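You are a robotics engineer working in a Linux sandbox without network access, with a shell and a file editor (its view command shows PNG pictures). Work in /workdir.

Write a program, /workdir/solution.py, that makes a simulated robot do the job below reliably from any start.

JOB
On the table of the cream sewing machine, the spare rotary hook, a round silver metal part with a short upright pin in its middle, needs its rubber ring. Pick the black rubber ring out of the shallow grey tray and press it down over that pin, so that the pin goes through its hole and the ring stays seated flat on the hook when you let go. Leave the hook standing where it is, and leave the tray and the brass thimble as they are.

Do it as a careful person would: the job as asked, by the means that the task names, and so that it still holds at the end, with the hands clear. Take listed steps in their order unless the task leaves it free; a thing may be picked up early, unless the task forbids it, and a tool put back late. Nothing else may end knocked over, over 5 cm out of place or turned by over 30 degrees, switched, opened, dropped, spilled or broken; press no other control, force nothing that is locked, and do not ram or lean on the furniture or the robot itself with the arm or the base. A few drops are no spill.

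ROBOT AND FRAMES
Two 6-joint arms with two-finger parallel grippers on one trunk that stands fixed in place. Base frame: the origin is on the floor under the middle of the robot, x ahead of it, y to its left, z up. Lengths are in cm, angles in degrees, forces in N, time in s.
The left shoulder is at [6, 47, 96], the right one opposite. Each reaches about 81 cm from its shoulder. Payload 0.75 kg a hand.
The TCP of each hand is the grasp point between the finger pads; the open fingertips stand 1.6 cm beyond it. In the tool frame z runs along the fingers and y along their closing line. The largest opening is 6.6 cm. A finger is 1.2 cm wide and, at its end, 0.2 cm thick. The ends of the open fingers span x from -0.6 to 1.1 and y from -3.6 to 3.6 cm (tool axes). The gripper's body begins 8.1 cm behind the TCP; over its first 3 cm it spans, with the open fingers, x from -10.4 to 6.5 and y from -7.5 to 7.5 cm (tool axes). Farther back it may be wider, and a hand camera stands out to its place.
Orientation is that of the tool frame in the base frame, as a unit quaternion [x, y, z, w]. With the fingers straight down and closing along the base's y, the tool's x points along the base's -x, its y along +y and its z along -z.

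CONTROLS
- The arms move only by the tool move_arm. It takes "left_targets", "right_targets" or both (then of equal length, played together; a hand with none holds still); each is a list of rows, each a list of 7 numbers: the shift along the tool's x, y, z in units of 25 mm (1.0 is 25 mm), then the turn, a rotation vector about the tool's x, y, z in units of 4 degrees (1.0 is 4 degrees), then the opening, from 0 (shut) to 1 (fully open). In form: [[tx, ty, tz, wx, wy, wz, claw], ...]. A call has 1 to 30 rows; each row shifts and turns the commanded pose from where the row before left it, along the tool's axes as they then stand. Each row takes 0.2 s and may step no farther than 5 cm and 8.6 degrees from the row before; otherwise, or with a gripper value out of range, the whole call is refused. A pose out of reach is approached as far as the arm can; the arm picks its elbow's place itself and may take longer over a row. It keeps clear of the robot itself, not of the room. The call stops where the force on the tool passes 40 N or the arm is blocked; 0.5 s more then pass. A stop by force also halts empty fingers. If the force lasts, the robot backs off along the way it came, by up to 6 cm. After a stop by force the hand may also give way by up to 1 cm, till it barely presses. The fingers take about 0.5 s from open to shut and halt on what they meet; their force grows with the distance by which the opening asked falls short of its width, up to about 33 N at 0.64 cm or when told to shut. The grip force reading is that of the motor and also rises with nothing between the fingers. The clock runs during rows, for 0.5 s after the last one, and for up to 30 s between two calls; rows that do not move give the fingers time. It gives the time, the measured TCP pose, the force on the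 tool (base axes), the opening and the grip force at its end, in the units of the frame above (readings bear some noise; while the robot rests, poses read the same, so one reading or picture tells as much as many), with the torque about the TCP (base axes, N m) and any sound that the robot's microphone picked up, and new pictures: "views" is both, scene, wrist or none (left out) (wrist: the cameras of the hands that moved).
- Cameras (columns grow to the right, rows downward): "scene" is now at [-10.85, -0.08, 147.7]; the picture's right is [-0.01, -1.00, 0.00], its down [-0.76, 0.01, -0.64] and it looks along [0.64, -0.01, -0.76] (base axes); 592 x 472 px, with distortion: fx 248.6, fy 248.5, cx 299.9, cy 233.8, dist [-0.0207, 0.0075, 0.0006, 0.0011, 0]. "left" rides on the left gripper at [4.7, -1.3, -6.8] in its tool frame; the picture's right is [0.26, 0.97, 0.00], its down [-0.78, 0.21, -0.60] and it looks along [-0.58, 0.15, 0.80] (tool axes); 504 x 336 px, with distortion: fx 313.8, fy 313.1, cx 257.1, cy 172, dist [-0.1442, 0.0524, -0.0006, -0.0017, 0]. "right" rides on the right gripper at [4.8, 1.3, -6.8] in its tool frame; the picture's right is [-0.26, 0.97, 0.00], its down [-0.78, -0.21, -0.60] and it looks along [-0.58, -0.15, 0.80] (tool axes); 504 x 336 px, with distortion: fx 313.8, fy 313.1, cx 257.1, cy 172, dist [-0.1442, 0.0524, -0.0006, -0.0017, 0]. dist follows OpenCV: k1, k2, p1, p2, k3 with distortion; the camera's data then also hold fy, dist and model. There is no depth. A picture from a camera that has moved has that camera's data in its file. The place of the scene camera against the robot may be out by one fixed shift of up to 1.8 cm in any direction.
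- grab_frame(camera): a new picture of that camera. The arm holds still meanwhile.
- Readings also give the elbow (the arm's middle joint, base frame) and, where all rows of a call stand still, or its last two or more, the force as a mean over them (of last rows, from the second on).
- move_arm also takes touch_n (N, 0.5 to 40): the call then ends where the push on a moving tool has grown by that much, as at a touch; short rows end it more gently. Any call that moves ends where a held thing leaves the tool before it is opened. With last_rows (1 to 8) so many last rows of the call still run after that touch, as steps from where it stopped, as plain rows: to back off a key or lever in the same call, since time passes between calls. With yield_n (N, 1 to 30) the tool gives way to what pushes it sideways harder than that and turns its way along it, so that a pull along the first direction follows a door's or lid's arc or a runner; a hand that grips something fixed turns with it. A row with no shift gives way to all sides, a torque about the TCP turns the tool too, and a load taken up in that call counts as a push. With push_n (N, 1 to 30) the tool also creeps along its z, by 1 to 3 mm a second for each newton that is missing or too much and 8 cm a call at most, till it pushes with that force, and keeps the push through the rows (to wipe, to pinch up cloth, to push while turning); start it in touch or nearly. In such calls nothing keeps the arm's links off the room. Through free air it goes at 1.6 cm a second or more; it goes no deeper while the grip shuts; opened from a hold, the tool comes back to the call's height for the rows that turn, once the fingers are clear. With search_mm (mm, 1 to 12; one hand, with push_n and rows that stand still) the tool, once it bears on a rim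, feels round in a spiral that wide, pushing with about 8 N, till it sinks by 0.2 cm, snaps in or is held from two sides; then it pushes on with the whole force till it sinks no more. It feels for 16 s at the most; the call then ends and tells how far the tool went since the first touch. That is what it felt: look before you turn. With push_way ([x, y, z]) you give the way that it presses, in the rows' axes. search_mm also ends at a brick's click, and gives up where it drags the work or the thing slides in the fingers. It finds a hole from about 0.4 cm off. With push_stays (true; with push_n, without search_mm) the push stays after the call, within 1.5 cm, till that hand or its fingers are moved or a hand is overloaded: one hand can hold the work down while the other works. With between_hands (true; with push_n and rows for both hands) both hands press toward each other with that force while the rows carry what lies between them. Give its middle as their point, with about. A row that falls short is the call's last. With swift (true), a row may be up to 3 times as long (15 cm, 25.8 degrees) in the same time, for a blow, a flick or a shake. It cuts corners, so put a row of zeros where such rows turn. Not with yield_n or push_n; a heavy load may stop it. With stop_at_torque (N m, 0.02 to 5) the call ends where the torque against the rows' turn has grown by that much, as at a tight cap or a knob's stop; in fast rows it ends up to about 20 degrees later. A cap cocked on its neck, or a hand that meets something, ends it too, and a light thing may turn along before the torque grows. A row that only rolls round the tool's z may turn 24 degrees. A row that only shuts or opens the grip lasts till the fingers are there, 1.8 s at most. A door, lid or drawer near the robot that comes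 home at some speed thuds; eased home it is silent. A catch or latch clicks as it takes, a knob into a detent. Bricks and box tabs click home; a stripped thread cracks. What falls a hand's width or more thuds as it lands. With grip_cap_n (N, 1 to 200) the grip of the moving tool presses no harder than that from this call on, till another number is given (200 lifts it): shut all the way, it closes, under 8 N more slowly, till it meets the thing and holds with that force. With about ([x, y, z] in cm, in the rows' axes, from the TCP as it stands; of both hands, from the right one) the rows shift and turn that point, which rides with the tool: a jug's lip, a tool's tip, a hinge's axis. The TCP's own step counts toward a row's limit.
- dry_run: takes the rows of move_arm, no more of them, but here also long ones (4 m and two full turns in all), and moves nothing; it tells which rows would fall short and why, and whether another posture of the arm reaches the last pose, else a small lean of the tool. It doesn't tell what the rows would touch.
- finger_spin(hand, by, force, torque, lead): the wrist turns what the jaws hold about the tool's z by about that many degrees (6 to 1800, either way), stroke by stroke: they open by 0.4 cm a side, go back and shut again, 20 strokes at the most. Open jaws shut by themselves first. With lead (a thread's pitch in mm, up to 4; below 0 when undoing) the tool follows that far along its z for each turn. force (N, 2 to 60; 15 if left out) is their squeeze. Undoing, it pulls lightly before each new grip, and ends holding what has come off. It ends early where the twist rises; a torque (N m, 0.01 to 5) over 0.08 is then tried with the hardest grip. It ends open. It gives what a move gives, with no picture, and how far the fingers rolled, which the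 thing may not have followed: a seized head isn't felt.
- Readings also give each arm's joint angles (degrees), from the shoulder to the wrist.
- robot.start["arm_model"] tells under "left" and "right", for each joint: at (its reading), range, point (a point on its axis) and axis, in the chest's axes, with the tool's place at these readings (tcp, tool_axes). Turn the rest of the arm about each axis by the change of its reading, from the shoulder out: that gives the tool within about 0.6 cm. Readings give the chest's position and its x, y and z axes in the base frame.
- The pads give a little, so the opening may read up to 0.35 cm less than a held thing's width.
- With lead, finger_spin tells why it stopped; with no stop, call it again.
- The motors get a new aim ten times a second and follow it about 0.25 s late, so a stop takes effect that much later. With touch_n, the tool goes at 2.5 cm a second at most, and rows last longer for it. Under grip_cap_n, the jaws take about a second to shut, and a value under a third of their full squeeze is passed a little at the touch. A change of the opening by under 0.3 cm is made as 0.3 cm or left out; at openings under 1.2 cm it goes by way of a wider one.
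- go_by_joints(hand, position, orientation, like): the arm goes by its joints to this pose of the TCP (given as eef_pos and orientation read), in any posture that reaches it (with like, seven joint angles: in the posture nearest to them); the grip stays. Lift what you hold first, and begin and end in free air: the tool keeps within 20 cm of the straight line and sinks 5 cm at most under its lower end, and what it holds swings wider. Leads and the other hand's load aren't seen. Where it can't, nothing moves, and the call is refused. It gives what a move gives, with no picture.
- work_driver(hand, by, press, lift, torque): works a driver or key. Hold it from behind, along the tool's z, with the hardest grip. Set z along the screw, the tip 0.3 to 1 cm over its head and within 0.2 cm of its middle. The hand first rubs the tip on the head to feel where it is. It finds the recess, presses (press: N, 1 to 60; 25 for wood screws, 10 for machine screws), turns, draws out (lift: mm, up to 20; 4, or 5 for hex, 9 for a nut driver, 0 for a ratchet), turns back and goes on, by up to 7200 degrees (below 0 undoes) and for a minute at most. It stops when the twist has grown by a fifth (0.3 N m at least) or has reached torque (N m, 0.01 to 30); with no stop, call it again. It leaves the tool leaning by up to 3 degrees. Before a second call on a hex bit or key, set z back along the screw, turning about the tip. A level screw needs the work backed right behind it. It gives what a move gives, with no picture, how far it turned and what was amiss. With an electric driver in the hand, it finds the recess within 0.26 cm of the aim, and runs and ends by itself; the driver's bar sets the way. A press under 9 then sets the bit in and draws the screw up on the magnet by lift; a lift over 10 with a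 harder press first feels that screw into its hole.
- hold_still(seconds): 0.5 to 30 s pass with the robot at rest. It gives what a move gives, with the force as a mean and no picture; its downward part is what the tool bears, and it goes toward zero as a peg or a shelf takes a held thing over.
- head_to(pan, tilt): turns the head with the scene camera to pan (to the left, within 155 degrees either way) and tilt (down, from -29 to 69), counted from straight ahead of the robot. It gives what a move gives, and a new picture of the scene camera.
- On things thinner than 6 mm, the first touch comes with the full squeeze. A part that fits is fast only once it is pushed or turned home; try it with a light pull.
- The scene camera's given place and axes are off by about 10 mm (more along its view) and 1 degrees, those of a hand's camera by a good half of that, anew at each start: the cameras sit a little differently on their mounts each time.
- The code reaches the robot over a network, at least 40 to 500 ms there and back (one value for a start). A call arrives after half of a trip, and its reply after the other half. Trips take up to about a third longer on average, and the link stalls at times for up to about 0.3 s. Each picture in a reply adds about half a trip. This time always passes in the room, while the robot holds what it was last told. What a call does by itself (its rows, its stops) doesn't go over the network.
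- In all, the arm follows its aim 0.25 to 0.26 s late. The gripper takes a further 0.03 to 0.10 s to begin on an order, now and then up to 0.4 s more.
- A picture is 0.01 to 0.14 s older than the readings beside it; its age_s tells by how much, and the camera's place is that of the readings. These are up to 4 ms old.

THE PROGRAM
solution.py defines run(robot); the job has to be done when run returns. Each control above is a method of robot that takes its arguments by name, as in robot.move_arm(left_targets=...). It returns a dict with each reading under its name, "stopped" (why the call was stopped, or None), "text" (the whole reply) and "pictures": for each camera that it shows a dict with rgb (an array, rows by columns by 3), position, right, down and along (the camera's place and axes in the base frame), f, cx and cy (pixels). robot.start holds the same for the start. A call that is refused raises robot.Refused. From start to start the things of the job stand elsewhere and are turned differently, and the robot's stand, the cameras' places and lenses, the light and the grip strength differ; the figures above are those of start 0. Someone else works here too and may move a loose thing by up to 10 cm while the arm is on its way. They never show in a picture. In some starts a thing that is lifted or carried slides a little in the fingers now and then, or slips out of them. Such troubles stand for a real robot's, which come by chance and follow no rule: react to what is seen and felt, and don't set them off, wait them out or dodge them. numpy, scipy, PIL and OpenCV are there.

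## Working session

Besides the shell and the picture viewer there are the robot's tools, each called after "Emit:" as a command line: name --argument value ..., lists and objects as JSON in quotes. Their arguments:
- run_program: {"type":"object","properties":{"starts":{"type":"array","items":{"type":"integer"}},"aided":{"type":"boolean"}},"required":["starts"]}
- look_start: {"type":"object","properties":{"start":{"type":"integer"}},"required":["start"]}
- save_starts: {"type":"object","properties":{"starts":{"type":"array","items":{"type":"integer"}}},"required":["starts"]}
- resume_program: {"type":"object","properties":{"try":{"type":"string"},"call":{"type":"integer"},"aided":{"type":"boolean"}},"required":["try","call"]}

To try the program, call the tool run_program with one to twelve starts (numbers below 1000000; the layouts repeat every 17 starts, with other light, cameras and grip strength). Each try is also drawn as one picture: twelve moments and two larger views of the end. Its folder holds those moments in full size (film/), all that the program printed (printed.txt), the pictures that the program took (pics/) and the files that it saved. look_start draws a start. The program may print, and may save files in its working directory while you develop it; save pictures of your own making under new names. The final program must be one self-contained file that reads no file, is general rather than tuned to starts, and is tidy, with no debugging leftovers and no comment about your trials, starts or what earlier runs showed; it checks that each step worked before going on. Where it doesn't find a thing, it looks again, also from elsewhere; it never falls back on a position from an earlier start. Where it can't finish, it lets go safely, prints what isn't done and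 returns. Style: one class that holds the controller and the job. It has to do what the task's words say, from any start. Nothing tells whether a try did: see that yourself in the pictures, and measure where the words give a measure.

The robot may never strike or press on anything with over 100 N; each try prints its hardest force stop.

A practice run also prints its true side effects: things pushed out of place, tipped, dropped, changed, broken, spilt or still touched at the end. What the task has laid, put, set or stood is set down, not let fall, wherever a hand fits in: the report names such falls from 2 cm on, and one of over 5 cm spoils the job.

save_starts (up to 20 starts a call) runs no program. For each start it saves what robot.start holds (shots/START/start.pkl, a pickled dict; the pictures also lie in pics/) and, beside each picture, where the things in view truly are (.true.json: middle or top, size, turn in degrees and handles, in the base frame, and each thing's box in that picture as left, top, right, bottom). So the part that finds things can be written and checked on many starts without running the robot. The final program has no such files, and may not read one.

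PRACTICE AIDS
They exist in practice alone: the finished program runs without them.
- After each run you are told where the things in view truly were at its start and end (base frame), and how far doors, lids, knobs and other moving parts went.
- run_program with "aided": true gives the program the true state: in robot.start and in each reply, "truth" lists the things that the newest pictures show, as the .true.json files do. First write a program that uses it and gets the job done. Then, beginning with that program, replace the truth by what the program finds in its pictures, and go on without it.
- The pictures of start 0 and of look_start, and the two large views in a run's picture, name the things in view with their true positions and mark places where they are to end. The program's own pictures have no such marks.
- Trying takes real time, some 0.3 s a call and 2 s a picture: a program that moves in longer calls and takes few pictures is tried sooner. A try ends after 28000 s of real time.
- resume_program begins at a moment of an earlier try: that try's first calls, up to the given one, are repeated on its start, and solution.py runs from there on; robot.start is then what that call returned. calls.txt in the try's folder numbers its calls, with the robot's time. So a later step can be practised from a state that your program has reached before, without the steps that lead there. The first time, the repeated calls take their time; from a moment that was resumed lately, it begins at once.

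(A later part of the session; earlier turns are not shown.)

```bash
cd /workdir/dev && cat core.py
```

```text
"""Takes the rubber ring out of the tray and presses it down over the pin of the rotary hook.

The hand cameras measure ring, hook and fingertips by fitting edge models of them to the
pictures, so every fine move is made relative to the fingertips as they are seen.
Lengths are in cm; a pose is a pair of position and axes.
"""
import itertools

import cv2
import numpy as np
from scipy.spatial.transform import Rotation

UP = np.array([0.0, 0.0, 1.0])
LEVEL = np.eye(3)

SIDE = {"left": 1, "right": -1}
SHOULDER = {hand: np.array([6.0, 47.0 * side, 96.0]) for hand, side in SIDE.items()}
ARM_LENGTH = 60.6
WRIST_REACH = 55.5
HAND_LENGTH = 21.6
MAX_LEAN = np.radians(32)
SIGHT_ANGLE = np.radians(29)  # between the fingers and the camera's line to their tips
FINGERTIPS = np.array([0.5, 0.0, 1.6])
FULL_OPENING = 6.6
NARROW_OPENING = 4.4
GRIP_FORCE = 14
JOINT_PLAY = np.radians([[-0.2, -2.2, -0.5, -0.3, -0.25, -0.25], [0.2, 0.4, 0.5, 0.3, 0.25, 0.25]])

# Where a hand waits or surveys the table from: inward turn about the shoulder, radius, height.
PARKED = (34, 27, 98)
STATIONS = [(hand, station) for station in ((42, 34, 96), (60, 34, 96), (24, 32, 98), (50, 25, 94))
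            for hand in SIDE]

# Profiles of the two round parts, as (radius, height, weight of that edge in a fit).
# The ring's origin is its centre, the hook's the middle of the face that the pin stands on.
PROFILE = {
    "ring": np.array([(1.37, -0.3, 0), (1.5, 0, 1), (1.37, 0.3, 1), (1.06, 0.3, 1), (0.93, 0, 1),
                      (1.06, -0.3, 0)]),
    "hook": np.array([(0, -1.6, 0), (1.6, -1.6, 0), (1.7, -0.48, 0.5), (1.47, 0, 1), (0.65, 0, 1),
                      (0.65, 1.01, 0.5), (0.55, 1.2, 1), (0, 1.2, 0)]),
}
RING_WIDTH = 3.0
RING_MEAN_RADIUS = 1.215
RING_HALF_HEIGHT = 0.3
PIN_RADIUS = 0.65
PIN_HEIGHT = 1.2
ROUGH_HEIGHT = {"ring": 73.6, "hook": 74.6}  # only sets the size at which a search begins
LEAD_SCORE = 0.62
SEEN_SCORE = 0.42


# Geometry

def unit(vector):
    return vector / np.linalg.norm(vector, axis=-1, keepdims=True)


def turn(rotvec):
    return Rotation.from_rotvec(rotvec).as_matrix()


def twist(start, end):
    """Shift and rotation vector from one pose to another."""
    return np.r_[end[0] - start[0], Rotation.from_matrix(end[1] @ start[1].T).as_rotvec()]


def moved(pose, change):
    return pose[0] + change[:3], turn(change[3:]) @ pose[1]


def attitude(heading, lean):
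    """Tool axes with a level closing line and the fingers pointing down, leaning ahead."""
    return turn(UP * heading) @ np.diag([-1.0, 1.0, -1.0]) @ turn([0, -lean, 0])


def ahead(heading):
    return np.array([np.cos(heading), np.sin(heading), 0.0])


def apart(a, b):
    """Horizontal distance."""
    return np.linalg.norm((a - b)[:2])


def tilt(axes):
    return np.degrees(np.arccos(np.clip(axes[2, 2], -1, 1)))


# Pictures

def make_view(picture, position, axes):
    """A picture with its camera pose and, per pixel, how far the camera can see."""
    grey = np.sqrt(picture["rgb"].astype(np.float32).mean(2) + 8)
    return dict(picture, position=position, axes=axes, grey=grey, slopes={},
                free=np.full_like(grey, 1e3))


def project(view, points):
    local = (points - view["position"]) @ view["axes"]
    depth = np.maximum(local[..., 2], 1.0)
    x, y = local[..., 0] / depth, local[..., 1] / depth
    k1, k2, p1, p2, k3 = view["dist"]
    r2 = np.minimum(x * x + y * y, 4.0)
    gain = 1 + r2 * (k1 + r2 * (k2 + r2 * k3))
    u = x * gain + 2 * p1 * x * y + p2 * (r2 + 2 * x * x)
    v = y * gain + 2 * p2 * x * y + p1 * (r2 + 2 * y * y)
    return np.stack([view["f"] * u + view["cx"], view["fy"] * v + view["cy"]], -1)


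def sight(view, pixel):
    matrix = np.array([[view["f"], 0, view["cx"]], [0, view["fy"], view["cy"]], [0, 0, 1]])
    plain = cv2.undistortPoints(np.array([[pixel]], float), matrix, np.array(view["dist"], float))
    return view["axes"] @ unit(np.append(plain, 1))


def sample(field, pixels, how=cv2.INTER_LINEAR):
    return cv2.remap(field, np.float32(pixels).reshape(-1, pixels.shape[-2], 2), None, how)


def slopes(view, blur):
    """Brightness gradients in units of the picture's grain, with soft shadows damped."""
    if blur not in view["slopes"]:
        grey = cv2.GaussianBlur(view["grey"], (0, 0), blur)
        slope = np.dstack([cv2.Sobel(grey, -1, 1, 0), cv2.Sobel(grey, -1, 0, 1)]) / 8
        slope -= 0.8 * cv2.GaussianBlur(slope, (0, 0), 3 * blur)
        view["slopes"][blur] = slope / (np.median(np.linalg.norm(slope, axis=2)) + 0.01 / blur)
    return view["slopes"][blur]


# Edge models: rows of point, tangent, way to the lighter side (zero: either side) and weight

def finger_corners(side, opening, back):
    """The four corners of a finger's cross-section so far back from its tip."""
    at_tip = np.array([(-0.49, 0, 0), (0.49, 0, 0), (0.49, 0.19, 0), (-0.49, 0.19, 0)])
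    taper = np.array([(-0.353, 0.097, -1), (0.3, 0.097, -1), (0.205, 0.432, -1), (-0.2, 0.432, -1)])
    return (at_tip + back * taper + [0, opening / 2, 0]) * [1, side, 1]


def finger_edges(opening):
    rows = []
    for side in (-1, 1):
        tip, shaft = finger_corners(side, opening, 0), finger_corners(side, opening, 2)
        for start, end, lighter in ((tip[0], shaft[0], (-1, -side, 0)),
                                    (tip[0], tip[1], (0, -side, 1)),
                                    (tip[2], shaft[2], (1, side, 0))):
            rows += [np.r_[point, unit(end - start), lighter, 1]
                     for point in np.linspace(start, end, 16)[1:-1]]
    return np.array(rows)


def in_solid(profile, points):
    radius, height = np.hypot(points[..., 0], points[..., 1]), points[..., 2]
    inside = np.zeros(radius.shape, bool)
    for (r0, z0), (r1, z1) in zip(profile, np.roll(profile, -1, 0)):
        if z0 != z1:
            wall = r0 + (height - z0) * (r1 - r0) / (z1 - z0)
            inside ^= ((z0 > height) != (z1 > height)) & (radius < wall)
    return inside


def part_edges(part, eye, density=32):
    """The edges of a part that show from the eye, all in the part's own frame."""
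    profile = PROFILE[part][:, :2]
    walls = np.roll(profile, -1, 0) - profile
    bearing, span = np.arctan2(eye[1], eye[0]), np.hypot(*eye[:2])
    rows = []
    for k, (radius, height, weight) in enumerate(PROFILE[part]):
        if not weight:
            continue
        angles = bearing + np.linspace(0, 2 * np.pi, int(density * max(radius, 1)), endpoint=False)
        outward = np.c_[np.cos(angles), np.sin(angles), 0 * angles]
        points = radius * outward + height * UP
        normals = np.array([unit(dz * outward - dr * UP) for dr, dz in walls[[k - 1, k]]])
        facing = ((eye - points) * normals).sum(2) > 0
        weights, lighter = weight * facing.any(0), 0 * points
        if part == "ring":
            # Darker than what lies behind it, lightest on top; its underside is lost in shadow.
            contour, crest = facing[0] != facing[1], unit(normals.sum(0))
            lighter = np.where(contour[:, None], crest, outward * (RING_MEAN_RADIUS - radius))
            lit = contour & (((eye - points) * crest).sum(1) < 0.6 * span)
            weights = weights * (np.where(contour, 1, 0.7) if height > 0 else lit)
        rows.append(np.c_[points, np.cross(UP, outward), lighter, weights][weights > 0])
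        if walls[k, 0] == 0:
            for side in (-1, 1):
                foot = radius * ahead(bearing + side * np.arccos(min(1, radius / span))) + height * UP
                rows += [np.r_[foot + share * walls[k, 1] * UP, UP, 0, 0, 0, weight]
                         for share in np.linspace(0.1, 0.9, density // 4)]
    edges = np.vstack(rows)
    rays = edges[:, None, :3] + unit(eye - edges[:, None, :3]) * np.linspace(0.03, 3, 40)[:, None]
    return edges[~in_solid(profile, rays).any(1)]


def outline(view, edges, pose):
    """Pixels of the edges, and their normals, polarities and weights."""
    points, tangents, lighter = (edges[:, i:i + 3] @ pose[1].T for i in (0, 3, 6))
    pixels = project(view, pose[0] + points)
    normals = unit((project(view, pose[0] + points + 0.01 * tangents) - pixels)[:, ::-1] * [1, -1])
    signs = np.sign(((project(view, pose[0] + points + 0.01 * lighter) - pixels) * normals).sum(1))
    return [np.float32(values) for values in (pixels, normals, signs, edges[:, 9])]


def hide_behind_fingers(view, tips, opening):
    for side in (-1, 1):
        corners = np.vstack([finger_corners(side, opening, back) for back in (0, 2, 4, 6.5)])
        hull = cv2.convexHull(np.int32(project(view, tips[0] + corners @ tips[1].T)))
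        cv2.fillConvexPoly(view["free"], hull, 0)
        cv2.polylines(view["free"], [hull], True, 0, 5)


def behind(view, part, pose):
    """The view with what the ring, or the hook's pin, covers marked as hidden."""
    if part == "ring":
        size, balls = RING_HALF_HEIGHT, [RING_MEAN_RADIUS * ahead(a) for a in np.linspace(0, 2 * np.pi, 60)]
    else:
        size, balls = PIN_RADIUS, [share * PIN_HEIGHT * UP for share in (0.6, 0.8, 1)]
    cover = view["free"].copy()
    for ball in pose[0] + balls @ pose[1].T:
        distance = np.linalg.norm(ball - view["position"])
        centre = np.int32(project(view, ball)).tolist()
        cv2.circle(cover, centre, int(size * view["f"] / distance) + 4, distance - 0.8, -1)
    return dict(view, free=np.minimum(view["free"], cover))


# Fitting

def across_and_along(slope, normals, signs):
    across = slope[..., 0] * normals[:, 0] + slope[..., 1] * normals[:, 1]
    along = slope[..., 0] * normals[:, 1] - slope[..., 1] * normals[:, 0]
    return np.where(signs == 0, np.abs(across), across * signs), np.abs(along)


def agreement(slope, normals, signs):
    """Near 1 on an edge that runs as the model's does, near 0 on average elsewhere."""
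    across, along = across_and_along(slope, normals, signs)
    return (np.maximum(across, 0) ** 2 - along ** 2) / (across ** 2 + along ** 2 + 2)


def strength(slope, normals, signs):
    across, along = across_and_along(slope, normals, signs)
    return np.log1p(np.maximum(across - along, 0))


def fit(view, model, pose, stages):
    """Refines a model's pose; a stage is blur and spreads in pixels and degrees. Gives score, pose."""
    random = np.random.default_rng(0)
    for blur, spread, degrees in stages:
        slope, ray = slopes(view, blur), pose[0] - view["position"]
        edges = model(-ray @ pose[1])
        pixels, normals, signs, weights = outline(view, edges, pose)
        distances = np.linalg.norm(ray + edges[:, :3] @ pose[1].T, axis=1)
        shown = weights * (sample(view["free"], pixels, cv2.INTER_NEAREST)[0] > distances)
        sideways = np.cross(ray, view["axes"][:, 1]) / view["f"]
        moves = np.zeros((5, 6))
        moves[:3, :3] = sideways, np.cross(unit(ray), sideways), ray / np.linalg.norm(pixels.std(0))
        moves[3:, 3:] = pose[1].T[:2] * np.radians(degrees)
        moves[:3] *= [[spread], [spread], [min(spread, 0.08 * np.linalg.norm(pixels.std(0)))]]
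        flow = np.array([outline(view, edges, moved(pose, m / 20))[0] - pixels for m in moves]) * 20
        best = np.zeros((1, 5), np.float32)
        for k in range(7):
            trials = np.repeat(best, 600 // len(best) if k else 3000, 0)
            trials = np.vstack([best, trials + random.standard_normal(trials.shape, np.float32) / 2 ** k])
            merit = strength(sample(slope, pixels + np.tensordot(trials, flow, 1)), normals, signs) @ shown
            best = trials[np.argsort(-merit, kind="stable")[:20 - 3 * k]]
        pose = moved(pose, best[0] @ moves)
    score = agreement(sample(slope, outline(view, edges, pose)[0]), normals, signs)[0] @ shown
    return score / max(shown.sum(), weights.sum() / 2), pose


def scan(view, part, height, around, within, tile=42):
    """The places at about that height, near a pixel, that look most like the part standing level."""
    rows, columns = view["grey"].shape
    hits = []
    for middle in itertools.product(range(tile // 2, columns, tile), range(tile // 2, rows, tile)):
        ray = sight(view, middle)
        distance = (height - view["position"][2]) / min(ray[2], -1e-3)
        if ray[2] > -0.3 or not 5 < distance < 60 or np.linalg.norm(around - middle) > within + tile / 2:
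            continue
        stride = 1 if distance > 20 else 2
        centres = np.array(list(itertools.product(range(-tile // 2, tile // 2, stride), repeat=2))) + middle
        pose = view["position"] + ray * distance, LEVEL
        pixels, normals, signs, weights = outline(view, part_edges(part, -ray * distance, 14), pose)
        options = []
        for scale in (0.86, 0.93, 1, 1.07, 1.15):
            trials = np.float32(centres)[:, None] + np.float32((pixels - middle) * scale)
            scores = agreement(sample(slopes(view, 0.8 * stride), trials), normals, signs) @ weights
            place = view["position"] + sight(view, centres[scores.argmax()]) * distance / scale
            options.append((scores.max() / weights.sum(), place))
        hits.append(max(options, key=lambda hit: hit[0]))
    return [place for _, place in sorted(hits, key=lambda hit: -hit[0])[:8]]


def plausible(view, part, pose):
    """Rules out a part seen edge-on, one that leans too much and anything the colour of brass."""
    pixels = project(view, pose[0] + np.array(list(itertools.product((-0.6, 0, 0.6), repeat=3))))
    red, _, blue = sample(view["rgb"], pixels)[0].T + 10.0
    return (unit(view["position"] - pose[0]) @ pose[1][:, 2] > 0.3 and np.median(red / blue) < 1.6
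            and tilt(pose[1]) < (50 if part == "ring" else 14))


def sightings(view, part, expected=None):
    """Scores and poses of what may be the part, near an expected pose or anywhere on the table."""
    fine = [(0.8, 2, 4), (0.8, 0.4, 1)]
    if expected is None:
        places = scan(view, part, ROUGH_HEIGHT[part], np.zeros(2), np.inf)
        seeds = []
    else:
        places = scan(view, part, expected[0][2], project(view, expected[0]), 0.25 * view["f"])
        seeds = [(expected, fine), (expected, [(2.4, 8, 12 if part == "ring" else 2)] + fine)]
    found = []
    for seed, stages in seeds + [((place, LEVEL), fine) for place in places]:
        score, pose = fit(view, lambda eye: part_edges(part, eye), seed, stages)
        slack = 1 + 0.12 * np.linalg.norm(pose[0] - view["position"])
        off = abs(pose[0][2] - ROUGH_HEIGHT[part]) if expected is None else np.linalg.norm(pose[0] - expected[0]) / 1.6
        if off < slack and plausible(view, part, pose):
            found.append((score, pose))
    return sorted(found, key=lambda sighting: -sighting[0])


class RingFitter:
    """Controls both arms and does the job."""

    def __init__(self, robot):
        self.robot = robot
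        self.state = robot.start
        self.command = {hand: self.tcp(hand) for hand in SIDE}
        self.opening = {hand: FULL_OPENING for hand in SIDE}
        self.play = {hand: JOINT_PLAY.copy() for hand in SIDE}
< truncated lines 329-361 >
...n @ swing, rotation @ (point - swing @ point) + shift
        tcp = rotation @ model["tcp"] + shift
        return np.array([np.r_[np.cross(axis, tcp - point), axis] for axis, point in hinges]).T

    # Motion

    def send(self, hand, poses, **options):
        """Commands TCP poses one after the other. Tells whether the robot ran them to the end."""
        rows, at = [], self.command[hand]
        for pose in poses:
            way = twist(at, pose)
            count = int(max(np.linalg.norm(way[:3]) / 4.8, np.degrees(np.linalg.norm(way[3:])) / 8.2)) + 1
            for step in [way / count] * count:
                rows.append([*(step[:3] @ at[1] / 2.5), *(np.degrees(step[3:] @ at[1]) / 4),
                             self.opening[hand] / FULL_OPENING])
                at = moved(at, step)
        for first in range(0, len(rows), 30):
            targets = {hand + "_targets": np.array(rows[first:first + 30]).tolist()}
            self.state = self.robot.move_arm(**targets, **options)
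            if self.state["stopped"]:
                self.command[hand] = self.tcp(hand)
                return False
        self.command[hand] = at
        return True

    def lag(self, hand):
        """How far each joint trails its command."""
        way, joints = twist(self.tcp(hand), self.command[hand]), self.joints(hand)
        rough = np.linalg.solve(self.jacobian(hand, joints), way)
        return np.linalg.solve(self.jacobian(hand, joints + rough / 2), way)

    def move(self, hand, position, axes, step=2.5, within=0.5, tries=3, may_touch=False):
        """Takes the fingertips straight to a pose, leading each joint by the play of its friction."""
        axes = axes @ self.skew[hand][1].T
        goal = position - axes @ FINGERTIPS, axes
        low, high = self.play[hand]
        if np.linalg.norm(position - HAND_LENGTH * axes[:, 2] - SHOULDER[hand]) > ARM_LENGTH - 1:
            return False
        for _ in range(tries):
            here, joints, lag = self.tcp(hand), self.joints(hand), self.lag(hand)
            way = twist(here, goal)
            count = int(max(np.linalg.norm(way[:3]) / step, np.degrees(np.linalg.norm(way[3:])) / 6)) + 1
            shares = np.sin(np.linspace(0, np.pi / 2, int(1.6 * count) + 2))
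            poses = []
            for before, share in zip(shares, shares[1:]):
                change = np.linalg.solve(self.jacobian(hand, joints), way * (share - before))
                joints, lag = joints + change, np.clip(lag + 30 * change, low, high)
                poses.append(moved(moved(here, way * share), self.jacobian(hand, joints + lag / 2) @ lag))
            ran = self.send(hand, poses + poses[-1:] * 2)
            error = np.linalg.norm(self.tips(hand)[0] - position)
            if ran and error > 2:
                # The robot fell short and now counts from where it got to.
                self.command[hand] = moved(self.tcp(hand), twist(goal, poses[-1]))
            elif ran and not may_touch:
                found = np.clip(self.lag(hand), JOINT_PLAY[0] - 0.025, JOINT_PLAY[1] + 0.025)
                rising, falling = lag >= high, lag <= low
                np.copyto(low, np.minimum(found, high - 0.002), where=falling)
                np.copyto(high, np.maximum(found, low + 0.002), where=rising)
            if error < within:
                return True
        return False

    def set_jaws(self, opening):
        self.opening[self.hand] = opening
        self.send(self.hand, [self.command[self.hand]] * 4, grip_cap_n=GRIP_FORCE)

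    def rise(self, hand, height):
        position, axes = self.tips(hand)
        if position[2] < height - 0.3:
            self.move(hand, np.r_[position[:2], height], axes, step=1.2, within=0.4)

    def go_to_station(self, hand, station):
        degrees, radius, height = station
        heading = -SIDE[hand] * np.radians(degrees)
        self.rise(hand, ROUGH_HEIGHT["hook"] + 6)
        self.opening[hand] = FULL_OPENING
        position = np.r_[SHOULDER[hand][:2], height] + radius * ahead(heading)
        self.move(hand, position, attitude(heading, np.radians(-5)), step=4, within=2)

    def heading(self, point):
        way = point - SHOULDER[self.hand]
        return np.arctan2(way[1], way[0])

    def hover(self, point, height, swivel=0.0, slope=None, **options):
        """Puts the fingertips so high over a point, drawn back enough to keep it in view."""
        heading = self.heading(point) + swivel
        slope = np.tan(self.lean + np.radians(10)) if slope is None else slope
        return self.move(self.hand, point + height * (UP - slope * ahead(heading)),
                         attitude(heading, self.lean), **options)

    # Seeing

    def given_mount(self, hand):
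        """Score and pose of the hand's camera, relative to the fingertips, before any is measured."""
        picture, (position, axes) = self.robot.start["pictures"][hand], self.tips(hand)
        camera_axes = np.array([picture["right"], picture["down"], picture["along"]]).T
        return 0.0, (picture["position"] - position) @ axes, axes.T @ camera_axes

    def look(self, hand):
        """Takes a picture. The clearest sight of the fingertips so far tells where the camera sits."""
        picture, opening = self.robot.grab_frame(camera=hand)["pictures"][hand], self.width(hand)
        known, eye, camera_axes = self.mount[hand]
        if opening > FULL_OPENING - 0.2:
            score, (offset, _) = fit(make_view(picture, eye, camera_axes), lambda _: finger_edges(opening),
                                     (np.zeros(3), LEVEL), [(4, 18, 0), (2.4, 4, 0), (1.6, 1, 0)])
            if score > max(known, SEEN_SCORE):
                eye = eye - offset
                self.mount[hand] = score, eye, camera_axes
        position, axes = self.tips(hand)
        view = make_view(picture, position + axes @ eye, axes @ camera_axes)
        hide_behind_fingers(view, (position, axes), opening)
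        return view

    def measure(self, part, view=None):
        """Measures a part near where it should be, and forgets it if it does not show there."""
        view = view or self.look(self.hand)
        expected = self.seen.pop(part)
        for other, pose in self.seen.items():
            view = behind(view, other, pose)
        found = sightings(view, part, expected)
        if found and found[0][0] > SEEN_SCORE:
            self.seen[part] = found[0][1]
        return part in self.seen

    def level_by(self, part):
        """A part that lies flat shows how far the hand truly tilts against its reading."""
        count, skew = self.skew[self.hand]
        (place, part_axes), (position, axes) = self.seen[part], self.tips(self.hand)
        if tilt(part_axes) < (6 if count else 14):
            fix = turn(np.cross(part_axes[:, 2], UP) / min(count + 1, 3))
            self.skew[self.hand] = count + 1, skew @ axes.T @ fix @ axes
            self.seen[part] = position + fix @ (place - position), fix @ part_axes

    def survey(self):
        """Looks over the table, from more stations if need be, for a lead on each missing part."""
        leads = {part: (0.0, None) for part in PROFILE if part not in self.seen}
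        if leads and self.hand:
            self.go_to_station(self.hand, PARKED)
            self.hand = None
        for hand, station in STATIONS:
            if all(score > LEAD_SCORE for score, _ in leads.values()):
                break
            self.go_to_station(hand, station)
            view = self.look(hand)
            for part in leads:
                for score, (place, _) in sightings(view, part):
                    ray = place - view["position"]
                    place = place + ray * (ROUGH_HEIGHT[part] - place[2]) / ray[2]
                    score -= 0.15 * sum(apart(place, other) < 4 for other in self.false_leads[part])
                    if score > leads[part][0] and min(self.lean_for(h, [place]) for h in SIDE) < MAX_LEAN:
                        leads[part] = score, place
        self.seen.update({part: (place, LEVEL) for part, (score, place) in leads.items() if score > 0.3})
        return len(self.seen) == len(PROFILE)

    def inspect(self, part):
        """Confirms and measures a part from close by."""
        lead = self.seen[part][0]
        self.rise(self.hand, lead[2] + 5)
        self.opening[self.hand] = FULL_OPENING
        for height, slope in ((12, 1), (7, None), (4, None)):
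            if not (self.hover(self.seen[part][0], height, slope=slope, within=1) and self.measure(part)):
                self.seen.pop(part, None)
                self.false_leads[part].append(lead)
                return False
            if slope is None:
                self.level_by(part)
        return True

    # The job

    @staticmethod
    def lean_for(hand, places):
        """How far the fingers must lean ahead to reach all the places without stretching the arm."""
        farthest = max(apart(place, SHOULDER[hand]) for place in places)
        return np.arcsin(np.clip((farthest - WRIST_REACH) / HAND_LENGTH, -1, 1))

    def choose_hand(self):
        leans = {hand: self.lean_for(hand, [place for place, _ in self.seen.values()]) for hand in SIDE}
        hand, other = sorted(SIDE, key=leans.get)
        if self.hand is None or leans[self.hand] > MAX_LEAN:
            self.go_to_station(other, PARKED)
            self.hand = hand
        self.lean = np.clip(leans[self.hand], 0, MAX_LEAN)

    def holding(self):
        return self.held is not None and abs(self.width(self.hand) - RING_WIDTH) < 0.45

    def grip(self):
        """Comes down round the ring, looking on the way, and closes on its outside."""
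        swivel = 0.0
        for height, step, within in ((2.0, 1.2, 0.3), (0.8, 0.5, 0.15), (0.0, 0.3, 0.15)):
            centre = self.seen["ring"][0]
            # A leaning fingertip stands on its rear corner, so the ring has to sit nearer to that.
            spot = (centre + (0.49 * np.sin(self.lean) - RING_HALF_HEIGHT) * UP
                    + 0.6 * np.sin(self.lean) * ahead(self.heading(centre) + swivel))
            self.opening[self.hand] = NARROW_OPENING
            self.hover(spot, height, swivel, step=step, within=within, tries=1, may_touch=not height)
            if not self.measure("ring"):
                return False
            if height > 1:
                self.level_by("ring")
        self.set_jaws(0)
        self.taken_at = self.tips(self.hand)
        self.note_hold()
        return self.holding()

    def note_hold(self):
        (position, axes), ring = self.tips(self.hand), self.seen["ring"]
        self.held = (ring[0] - position) @ axes, axes.T @ ring[1]

    def carry(self, height, beyond=0.0, **options):
        """Takes the held ring's centre to a height over the hook's face and measures what shows."""
        face = self.seen["hook"][0]
        heading = self.heading(face)
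        axes = attitude(heading, self.lean)
        self.move(self.hand, face + height * UP + beyond * ahead(heading) - axes @ self.held[0], axes, **options)
        position, axes = self.tips(self.hand)
        self.seen["ring"] = position + axes @ self.held[0], axes @ self.held[1]
        view = self.look(self.hand)
        if not (self.holding() and self.measure("ring", view)):
            return False
        self.note_hold()
        return height < PIN_HEIGHT or self.measure("hook", view)

    def off_pin(self):
        return apart(self.seen["ring"][0], self.seen["hook"][0])

    def gap(self):
        """How far the ring still is above its seat."""
        return self.seen["ring"][0][2] - self.seen["hook"][0][2] - RING_HALF_HEIGHT

    def thread(self):
        """Carries the ring low over the table, centres it above the pin and lowers it to its seat."""
        clear = PIN_HEIGHT + RING_HALF_HEIGHT
        self.rise(self.hand, self.seen["hook"][0][2] + clear + 0.8)
        angle = self.lean + SIGHT_ANGLE
        if not self.carry(clear + 1.1, (2.3 - (clear + 1.1) * np.sin(angle)) / np.cos(angle), step=1.5):
            return False
        for _ in range(4):
            if not all(self.carry(clear + margin, step=0.5, tries=1) for margin in (0.65, 0.25)):
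                return False
            if self.off_pin() < 0.2:
                break
        return self.carry(RING_HALF_HEIGHT, step=0.3, tries=1, may_touch=True) and self.gap() < 0.6

    def press(self):
        """Presses straight down by commanding the soft arm below the seat, then takes the load off."""
        seat, (position, axes) = self.tips(self.hand), self.command[self.hand]
        self.send(self.hand, [(position - depth * UP, axes) for depth in (0.25, 0.5, 0.75, 0.75, 0.75)])
        self.move(self.hand, seat[0] + 0.05 * UP, seat[1], tries=1, may_touch=True)

    def let_go(self):
        self.set_jaws(NARROW_OPENING + 1)
        self.held = None
        self.rise(self.hand, self.tips(self.hand)[0][2] + 2.5)

    def put_back(self):
        """Sets a ring that is still held down where it was taken, and opens the hand."""
        if self.holding():
            position, axes = self.taken_at
            self.rise(self.hand, position[2] + 3.4)
            self.move(self.hand, position + 3.4 * UP, axes, step=1.5)
            self.move(self.hand, position, axes, step=0.5, tries=1, may_touch=True)
            self.seen["ring"] = position + axes @ self.held[0], LEVEL
        if self.held is not None:
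            self.let_go()

    def seated(self):
        """Looks whether the ring lies flat, round the pin, at the height of the hook's face."""
        self.lean = max(self.lean_for(self.hand, [self.seen["hook"][0]]), 0)
        return (self.hover(self.seen["hook"][0], 3.2, step=1, within=1) and self.measure("ring")
                and self.off_pin() < 1 and abs(self.gap()) < 0.5 and tilt(self.seen["ring"][1]) < 8)

    def attempt(self):
        """Goes through the job once. Gives None when it is done, else what went wrong."""
        if not self.survey():
            return "the " + " and the ".join(p for p in PROFILE if p not in self.seen) + " could not be found"
        self.choose_hand()
        for part in ("hook", "ring"):
            if not self.inspect(part):
                return f"the {part} could not be made out from close by"
            self.choose_hand()
        if not self.grip():
            return "the ring could not be gripped"
        if not self.thread():
            return "the ring could not be brought over the pin"
        self.press()
        self.let_go()
        return None if self.seated() else "the ring is not seen to lie flat on the hook"

    def run(self, attempts=8):
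        for _ in range(attempts):
            trouble = self.attempt()
            self.put_back()
            if trouble is None:
                break
        if self.hand:
            self.go_to_station(self.hand, PARKED)
        print(f"Not done: {trouble}." if trouble else "Done: the ring is seated on the hook.")


def run(robot):
    RingFitter(robot).run()
```

```bash
cd /workdir/dev && cat wrap.py build.sh ed.py show.py; ls ../runs | tail -20
```

```text
# ---- development logging ----
import pickle, sys, time
np.set_printoptions(precision=2, suppress=True, linewidth=220)
_sightings = sightings
EXTRA = True; LOG = []; LINES = []
def say(*a): LINES.append(' '.join(str(x) for x in a))
def sightings(view, part, expected=None):
    f = _sightings(view, part, expected)
    LOG[-1]['fits'].append((part, expected, f))
    if f:
        other = [s for s, p in f if np.linalg.norm(project(view, p[0]) - project(view, f[0][1][0])) > 12]
        say(f'     {part} {f[0][0]:.2f} (other {max(other + [0]):.2f})', f[0][1][0], np.degrees(f[0][1][1][:2, 2]).round(1))
    else: say('    ', part, 'none')
    return f
class Logged(RingFitter):
    T = {}; moves = []; brief = []
    def truth(s):
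        for t in s.state.get('truth', []):
            for k in ('tyre', 'hook', 'tray', 'thimble'):
                if k in t['name']: s.T[k] = t
        return f"| ring {s.T['tyre']['centre']} {s.T['tyre']['tilt']} hook {s.T['hook']['centre'][:2]}" if 'tyre' in s.T and 'hook' in s.T else ''
    def send(s, hand, poses, **o):
        q0 = s.joints(hand)
        ok = super().send(hand, poses, **o)
        fr = sys._getframe(1); names = []
        goal = fr.f_locals.get('position') if fr.f_code.co_name == 'move' else None
        s.moves.append((hand, q0, s.joints(hand), s.lag(hand), fr.f_locals.get('lag'), fr.f_locals.get('may_touch', True), ok, s.state[hand + '_contact_force'], s.tcp(hand)))
        while fr.f_code.co_name not in ('attempt', 'run'): names.append(fr.f_code.co_name); fr = fr.f_back
        F = np.array(s.state[hand + '_contact_force'])
        say(s.state['time_s'], hand[0], '.'.join(n for n in names[::-1] if n != 'move'), s.tips(hand)[0], '' if goal is None else f'err {s.tips(hand)[0] - goal}', 'lag', np.degrees(s.lag(hand)).round(1), f'F {np.linalg.norm(F):.0f} {F[2]:.0f} w {s.width(hand)}', s.state['stopped'] or '', s.state.get('sound', ''))
        if s.state['stopped']: s.brief.append('STOP:' + str(s.state['stopped'])[:25])
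        if names[-1] in ('press', 'let_go') and EXTRA: k = dict(s.seen); 'ring' in k and s.measure('ring'); s.seen = k
        return ok
    def look(s, hand):
        v = super().look(hand)
        LINES[-1] += s.truth()
        LOG.append(dict(view={k: x for k, x in v.items() if k not in ('grey', 'slopes', 'free')}, tips=s.tips(hand), width=s.width(hand), fits=[], T=dict(s.T), t=s.state['time_s'], tag=sys._getframe(2).f_code.co_name))
        return v
    def measure(s, part, view=None):
        ok = super().measure(part, view)
        LOG[-1]['tag'] = tag = sys._getframe(1).f_code.co_name
        if not ok: s.brief.append('LOST:' + tag + ':' + part)
        if ok and tag in ('carry', 'seated', 'send') and (part == 'hook' or s.gap() < 1):
            say('     ring-hook', s.seen['ring'][0] - s.seen['hook'][0], 'true', np.array(s.T['tyre']['centre']) - s.T['hook']['centre'] - .2 * UP if s.T else '')
        if ok and part == 'ring' and tag in ('carry', 'grip', 'send'):
            p, R = s.tips(s.hand); LINES[-1] += f" in hand {(s.seen['ring'][0] - p) @ R} corner %.2f" % ((p + R[:, 0] * .49)[2] - s.seen['ring'][0][2] + .3)
        return ok
    def attempt(s):
        r = super().attempt(); say('ATTEMPT', r, s.hand, np.degrees(s.lean)); s.brief.append(f'[{r}]'); return r
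def run(robot):
    j = Logged(robot)
    try: j.run(4)
    finally:
        pickle.dump((LOG, j.moves), open('log.pkl', 'wb')); open('trace.txt', 'w').write('\n'.join(LINES) + '\n')
        print(j.hand, 'mount %.2f' % j.mount[j.hand or 'left'][0], round(np.degrees(j.lean)), *j.brief)
#!/bin/sh
cd /workdir/dev; if [ "$1" = final ]; then cp core.py ../solution.py; else cat core.py wrap.py $@ > ../solution.py; fi; python -m py_compile ../solution.py; rm -rf ../__pycache__
class Ed:
    def __init__(s,f): s.f=f; s.s=open(f).read()
    def __enter__(s): return s
    def __exit__(s,t,*a):
        if t is None: open(s.f,'w').write(s.s)
    def rep(s,a,b):
        assert s.s.count(a)==1,(s.s.count(a),a); s.s=s.s.replace(a,b)
    def block(s,a,b,new):
        i=s.s.index(a); j=s.s.index(b,i); s.s=s.s[:i]+new+s.s[j:]
import sys, pickle; from core import *; from data import tile, sheet
# show.py cols crop|full tags runs...
cols=int(sys.argv[1]); mode=sys.argv[2]; tags=sys.argv[3].split(','); ims=[]
for d in sys.argv[4:]:
    d,*rng=d.split(':')
    L=pickle.load(open('/workdir/runs/'+d+'/log.pkl','rb'))[0]
    for i,l in enumerate(L):
        if rng and not int(rng[0])<=i<int(rng[1]): continue
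        if tags!=['all'] and l['tag'] not in tags: continue
        v=l['view']; pxs=[]; lab=f"{d[9:]}:{i} {l['tag']}"
        for part,exp,f in l['fits']:
            if f: p=f[0][1]; pxs.append(outline(v,part_edges(part,(v['position']-p[0])@p[1],20),p)[0]); lab+=f' {part[0]}{f[0][0]:.2f}'
        if mode=='crop' and pxs:
            a=np.vstack(pxs); ims.append(tile(v,pxs,(a.max(0)+a.min(0))/2,np.ptp(a,axis=0).max()*.7,lab,gamma=.7))
        elif mode=='full':
            pxs.append(outline(v,finger_edges(l['width']),l['tips'])[0][::2])
            im=tile(v,pxs,(252,252),252,lab,S=504,gamma=.7)[:336]; ims.append(im)
sheet(ims,cols)
009_start5
009_start6
009_start7
009_start8
009_start9
010_start0
010_start1
010_start13
011_start1
012_start0
012_start1
012_start10
012_start13
012_start5
012_start9
013_start0
014_start1
014_start10
014_start13
014_start9
```

```bash
cd /workdir/dev && sed -n 320,365p core.py; cat ../runs/014_start13/trace.txt
```

```text
    """Controls both arms and does the job."""

    def __init__(self, robot):
        self.robot = robot
        self.state = robot.start
        self.command = {hand: self.tcp(hand) for hand in SIDE}
        self.opening = {hand: FULL_OPENING for hand in SIDE}
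        self.play = {hand: JOINT_PLAY.copy() for hand in SIDE}
        self.skew = {hand: (0, LEVEL) for hand in SIDE}  # true against read tool axes, with a count
        self.mount = {hand: self.given_mount(hand) for hand in SIDE}
        self.seen = {}
        self.false_leads = {"ring": [], "hook": []}
        self.hand, self.lean = None, 0.0
        self.held = None  # the ring's pose between the fingertips
        self.taken_at = None
        self.missed_grips = 0

    # Readings

    def tcp(self, hand):
        return (np.array(self.state[hand + "_eef_pos"], float),
                Rotation.from_quat(self.state[hand + "_orientation"]).as_matrix())

    def tips(self, hand):
        position, axes = self.tcp(hand)
        return position + axes @ FINGERTIPS, axes @ self.skew[hand][1]

    def width(self, hand):
        return self.state[hand + "_gripper_width"]

    def joints(self, hand):
        return np.radians(np.delete(self.state[hand + "_joint angles"], 2))

    def jacobian(self, hand, joints):
        model = self.robot.start["arm_model"][hand]
        axes, points, start = (np.delete(model[key], 2, 0) for key in ("axis", "point", "at"))
        rotation, shift, hinges = np.eye(3), np.zeros(3), []
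        for axis, point, angle in zip(axes, points, joints - np.radians(start)):
            hinges.append((rotation @ axis, rotation @ point + shift))
            swing = turn(axis * angle)
            rotation, shift = rotation @ swing, rotation @ (point - swing @ point) + shift
        tcp = rotation @ model["tcp"] + shift
        return np.array([np.r_[np.cross(axis, tcp - point), axis] for axis, point in hinges]).T

    # Motion

3.5 l survey.go_to_station [31.36 24.36 96.6 ] err [0.09 0.11 0.6 ] lag [-0.1 -0.9  0.2 -0.1  0.1 -0.3] F 19 3 w 6.6  | ring [54.0, 2.2, 73.7] 0 hook [36.0, -7.4]
     ring 0.68 (other 0.37) [52.68  4.57 73.6 ] [6.  2.2]
     hook 0.43 (other 0.43) [53.15  4.17 72.99] [0.3 4.8]
10.6 r survey.go_to_station [ 31.26 -24.29  96.58] err [-0.01 -0.04  0.58] lag [ 0.1 -1.   0.2 -0.   0.   0.2] F 17 3 w 6.6  | ring [54.0, 2.2, 73.7] 0 hook [36.0, -7.4]
     ring 0.70 (other 0.38) [54.56  1.79 74.19] [-4.4  3.6]
     hook 0.54 (other 0.45) [37.36 -8.25 73.92] [-4.4  0.2]
16.5 l survey.go_to_station [22.85 17.55 96.27] err [-0.15 -0.    0.27] lag [ 0.1  1.  -0.6  0.2  0.3 -0.4] F 17 -6 w 6.6  | ring [54.0, 2.2, 73.7] 0 hook [36.0, -7.4]
     ring 0.72 (other 0.31) [52.31  6.07 71.46] [3.4 1.8]
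     hook 0.45 (other 0.41) [52.9   5.78 70.84] [-1.4  2.3]
21.8 r survey.go_to_station [ 22.88 -17.58  96.09] err [-0.12 -0.02  0.09] lag [-0.1  0.7 -0.7  0.3  0.4 -0.1] F 14 -5 w 6.6  | ring [54.0, 2.2, 73.7] 0 hook [36.0, -7.4]
     ring 0.69 (other 0.39) [54.77  3.27 76.11] [-3.6  0.8]
     hook 0.65 (other 0.47) [38.18 -6.53 74.74] [-9.6  0.5]
28.1 r choose_hand.go_to_station [ 28.43 -31.93  98.14] err [ 0.05 -0.02  0.14] lag [-0.1 -1.   0.5  0.   0.   0.1] F 14 2 w 6.6  
31.9 l inspect.hover [31.97  3.89 86.47] err [-0.09  0.09 -0.13] lag [-0.2  0.7 -0.3  0.2 -0.6 -0.2] F 18 1 w 6.6  | ring [54.0, 2.2, 73.7] 0 hook [36.0, -7.4]
     hook 0.49 (other 0.28) [36.16 -5.78 74.07] [ 3.3 -0.3]
35.6 l inspect.hover [34.27 -2.23 80.91] err [ 0.02  0.22 -0.15] lag [ 0.1  0.7 -0.7  0.4  0.3 -0.4] F 23 1 w 6.6  | ring [54.0, 2.2, 73.7] 0 hook [36.0, -7.4]
     hook 0.54 (other 0.24) [36.13 -5.75 74.27] [5.  1.5]
38.6 l inspect.hover [35.56 -3.72 78.31] err [-0.04 -0.05 -0.05] lag [-0.3  0.5 -0.3  0.8 -0.1 -0.7] F 25 2 w 6.6  | ring [54.0, 2.2, 73.7] 0 hook [36.0, -7.4]
     hook 0.64 (other 0.30) [36.52 -5.84 74.7 ] [ 0.5 -0.4]
43.8 l inspect.hover [41.33 15.07 85.15] err [ 0.08  0.02 -0.45] lag [-0.2 -1.5  0.2 -0.2  0.3  0.1] F 19 -5 w 6.6  | ring [54.0, 2.2, 73.7] 0 hook [36.0, -7.4]
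     ring 0.65 (other 0.07) [54.96  4.74 73.74] [-0.6  1.2]
47.9 l inspect.hover [52.4   6.98 80.66] err [-0.11  0.13 -0.08] lag [-0.2  0.8 -0.9 -0.3  0.5 -0. ] F 32 1 w 6.6  | ring [54.0, 2.2, 73.7] 0 hook [36.0, -7.4]
     ring 0.89 (other 0.06) [54.14  3.35 73.9 ] [0.4 0.7]
50.6 l inspect.hover [52.58  4.57 77.82] err [-0.2  -0.05 -0.08] lag [ 0.2  0.6 -0.7  0.1  0.  -0.2] F 34 3 w 6.6  | ring [54.0, 2.2, 73.7] 0 hook [36.0, -7.4]
     ring 0.88 (other 0.10) [54.    3.32 73.91] [ 0.4 -1.6]
53.4 l grip.hover [53.08  4.09 75.19] err [-0.05  0.   -0.64] lag [ 0.3 -2.2  0.2 -0.5 -0.1  0.3] F 33 -9 w 4.39  | ring [54.0, 2.2, 73.7] 0 hook [36.0, -7.4]
     ring 0.78 (other 0.25) [54.27  3.66 73.71] [0.5 0.7] in hand [-0.4   0.5   1.84] corner 1.57
56.2 l grip.hover [54.04  3.79 74.52] err [-0.   -0.09  0.1 ] lag [-0.2  0.7 -0.7 -0.4  0.2  0.2] F 30 5 w 4.39  | ring [54.0, 2.2, 73.7] 0 hook [36.0, -7.4]
     ring 0.83 (other 0.17) [54.3   3.52 73.67] [0.3 0.8] in hand [ 0.04 -0.02  0.93] corner 0.94
59.5 l grip.hover [54.41  3.24 73.61] err [-0.09 -0.1   0.03] lag [ 0.1  0.6 -0.5 -0.2 -0.1 -0.1] F 32 6 w 4.39  | ring [54.0, 2.2, 73.7] 0 hook [36.0, -7.4]
     ring 0.80 (other 0.27) [54.26  3.49 73.66] [0.6 0.5] in hand [ 0.23  0.08 -0.17] corner 0.04
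62.6 l grip.set_jaws [54.4   3.14 73.68]  lag [ 0.1  0.6 -0.3 -0.5 -0.2  0.2] F 8 6 w 2.99  
64.8 l thread.rise [54.25  3.21 76.84] err [-0.14  0.07 -0.17] lag [ 0.1 -2.4 -0.1 -0.4 -0.4  0.1] F 9 -9 w 2.99  
70.6 l thread.carry [36.85 -6.51 77.67] err [ 0.14 -0.02  0.34] lag [ 0.2 -2.   0.3  0.3 -0.1 -0.5] F 26 -7 w 2.86  | ring [36.1, -7.7, 77.8] 5 hook [36.0, -7.4]
     ring 0.81 (other 0.35) [36.63 -6.21 77.64] [3.4 4. ] in hand [ 0.35 -0.03 -0.13] corner 0.12
     hook 0.72 (other 0.15) [36.52 -6.02 74.54] [-0.1  1.2]
     ring-hook [ 0.11 -0.19  3.1 ] true [ 0.1 -0.3  3.2]
73.7 l thread.<genexpr>.carry [36.85 -6.14 76.71] err [ 0.11  0.18 -0.01] lag [-0.2  0.7  0.3  0.6 -0.5 -0.4] F 5 5 w 2.85  | ring [36.1, -7.3, 76.8] 5 hook [36.0, -7.4]
     ring 0.81 (other 0.35) [36.64 -5.84 76.68] [3.6 3.5] in hand [ 0.35 -0.03 -0.13] corner 0.12
     hook 0.68 (other 0.25) [36.56 -5.97 74.61] [-1.4  0.9]
     ring-hook [0.08 0.13 2.07] true [0.1 0.1 2.2]
76.4 l thread.<genexpr>.carry [36.8  -6.25 76.25] err [ 0.03  0.03 -0.14] lag [-0.2  0.5  0.4  0.7 -0.5 -0.5] F 6 6 w 2.85  | ring [36.0, -7.4, 76.3] 5 hook [36.0, -7.4]
     ring 0.80 (other 0.32) [36.58 -5.94 76.22] [3.9 3.7] in hand [ 0.35 -0.03 -0.14] corner 0.12
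     hook 0.72 (other 0.17) [36.57 -5.95 74.57] [-0.1 -0.4]
     ring-hook [0.01 0.02 1.65] true [0.  0.  1.7]
80.6 l thread.carry [36.88 -6.37 75.08] err [ 0.09 -0.11  0.19] lag [-0.1  0.7  0.2  0.5 -0.3 -0.3] F 7 5 w 2.85  | ring [36.0, -7.5, 75.1] 6 hook [36.0, -7.4]
     ring 0.67 (other 0.27) [36.64 -6.05 75.07] [3.5 3.1]
     ring-hook [ 0.07 -0.09  0.5 ] true [ 0.  -0.1  0.5] in hand [ 0.36 -0.04 -0.16] corner 0.10
83.5 l press [36.93 -6.52 74.88]  lag [-0.   1.3  0.  -0.1 -0.2  0.4] F 14 10 w 2.83  | ring [36.1, -7.7, 75.0] 5 hook [36.1, -7.5]
     ring 0.54 (other 0.25) [36.65 -6.13 74.91] [4.9 2.1]
     ring-hook [ 0.08 -0.17  0.34] true [ 0.  -0.2  0.4] in hand [ 0.41 -0.05 -0.24] corner 0.04
85.8 l press [36.98 -6.51 75.17] err [ 0.1  -0.14  0.04] lag [ 0.1 -2.3 -0.2  0.1 -0.2  0.2] F 10 -9 w 2.83  | ring [36.1, -7.6, 75.3] 4 hook [36.1, -7.5]
     ring 0.75 (other 0.33) [36.72 -6.13 75.21] [4.  0.9]
     ring-hook [ 0.15 -0.18  0.64] true [ 0.  -0.1  0.7] in hand [ 0.39 -0.04 -0.23] corner 0.05
88.3 l let_go.set_jaws [36.99 -6.53 75.29]  lag [ 0.1 -2.2 -0.1  0.2 -0.4  0.1] F 14 -8 w 5.43  | ring [36.1, -7.6, 74.9] 0 hook [36.1, -7.5]
     ring 0.76 (other 0.23) [36.68 -6.14 74.81] [ 0.3 -0.2]
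     ring-hook [ 0.11 -0.18  0.24] true [ 0.  -0.1  0.3] in hand [ 0.65 -0.08  0.22] corner 0.57
91.2 l let_go.rise [37.1  -6.53 77.74] err [ 0.11 -0.   -0.05] lag [ 0.1 -2.2 -0.5  0.5 -0.1 -0.3] F 10 -9 w 5.43  | ring [36.1, -7.6, 74.9] 0 hook [36.1, -7.5]
     ring 0.81 (other 0.21) [36.59 -6.22 74.86] [1.  0.2]
     ring-hook [ 0.02 -0.27  0.29] true [ 0.  -0.1  0.3] in hand [ 1.74 -0.35  2.35] corner 2.97
93.9 l seated.hover [35.68 -4.84 77.76] err [-0.14 -0.18 -0.  ] lag [ 0.1  0.5 -0.6  0.1  0.3  0.1] F 29 2 w 5.43  | ring [36.1, -7.6, 74.9] 0 hook [36.1, -7.5]
     ring 0.83 (other 0.05) [36.43 -6.21 75.02] [-0.2 -0.1]
     ring-hook [-0.14 -0.26  0.45] true [ 0.  -0.1  0.3]
ATTEMPT None left 15.150478038950675
96.8 l go_to_station.rise [35.71 -4.78 80.62] err [0.03 0.06 0.02] lag [ 0.1 -2.3 -0.3  0.4 -0.1 -0.1] F 11 -10 w 5.43  
101.6 l go_to_station [28.36 31.75 98.55] err [-0.03 -0.15  0.55] lag [ 0.1 -0.8  0.2 -0.4  0.3  0.4] F 16 2 w 6.6  
```

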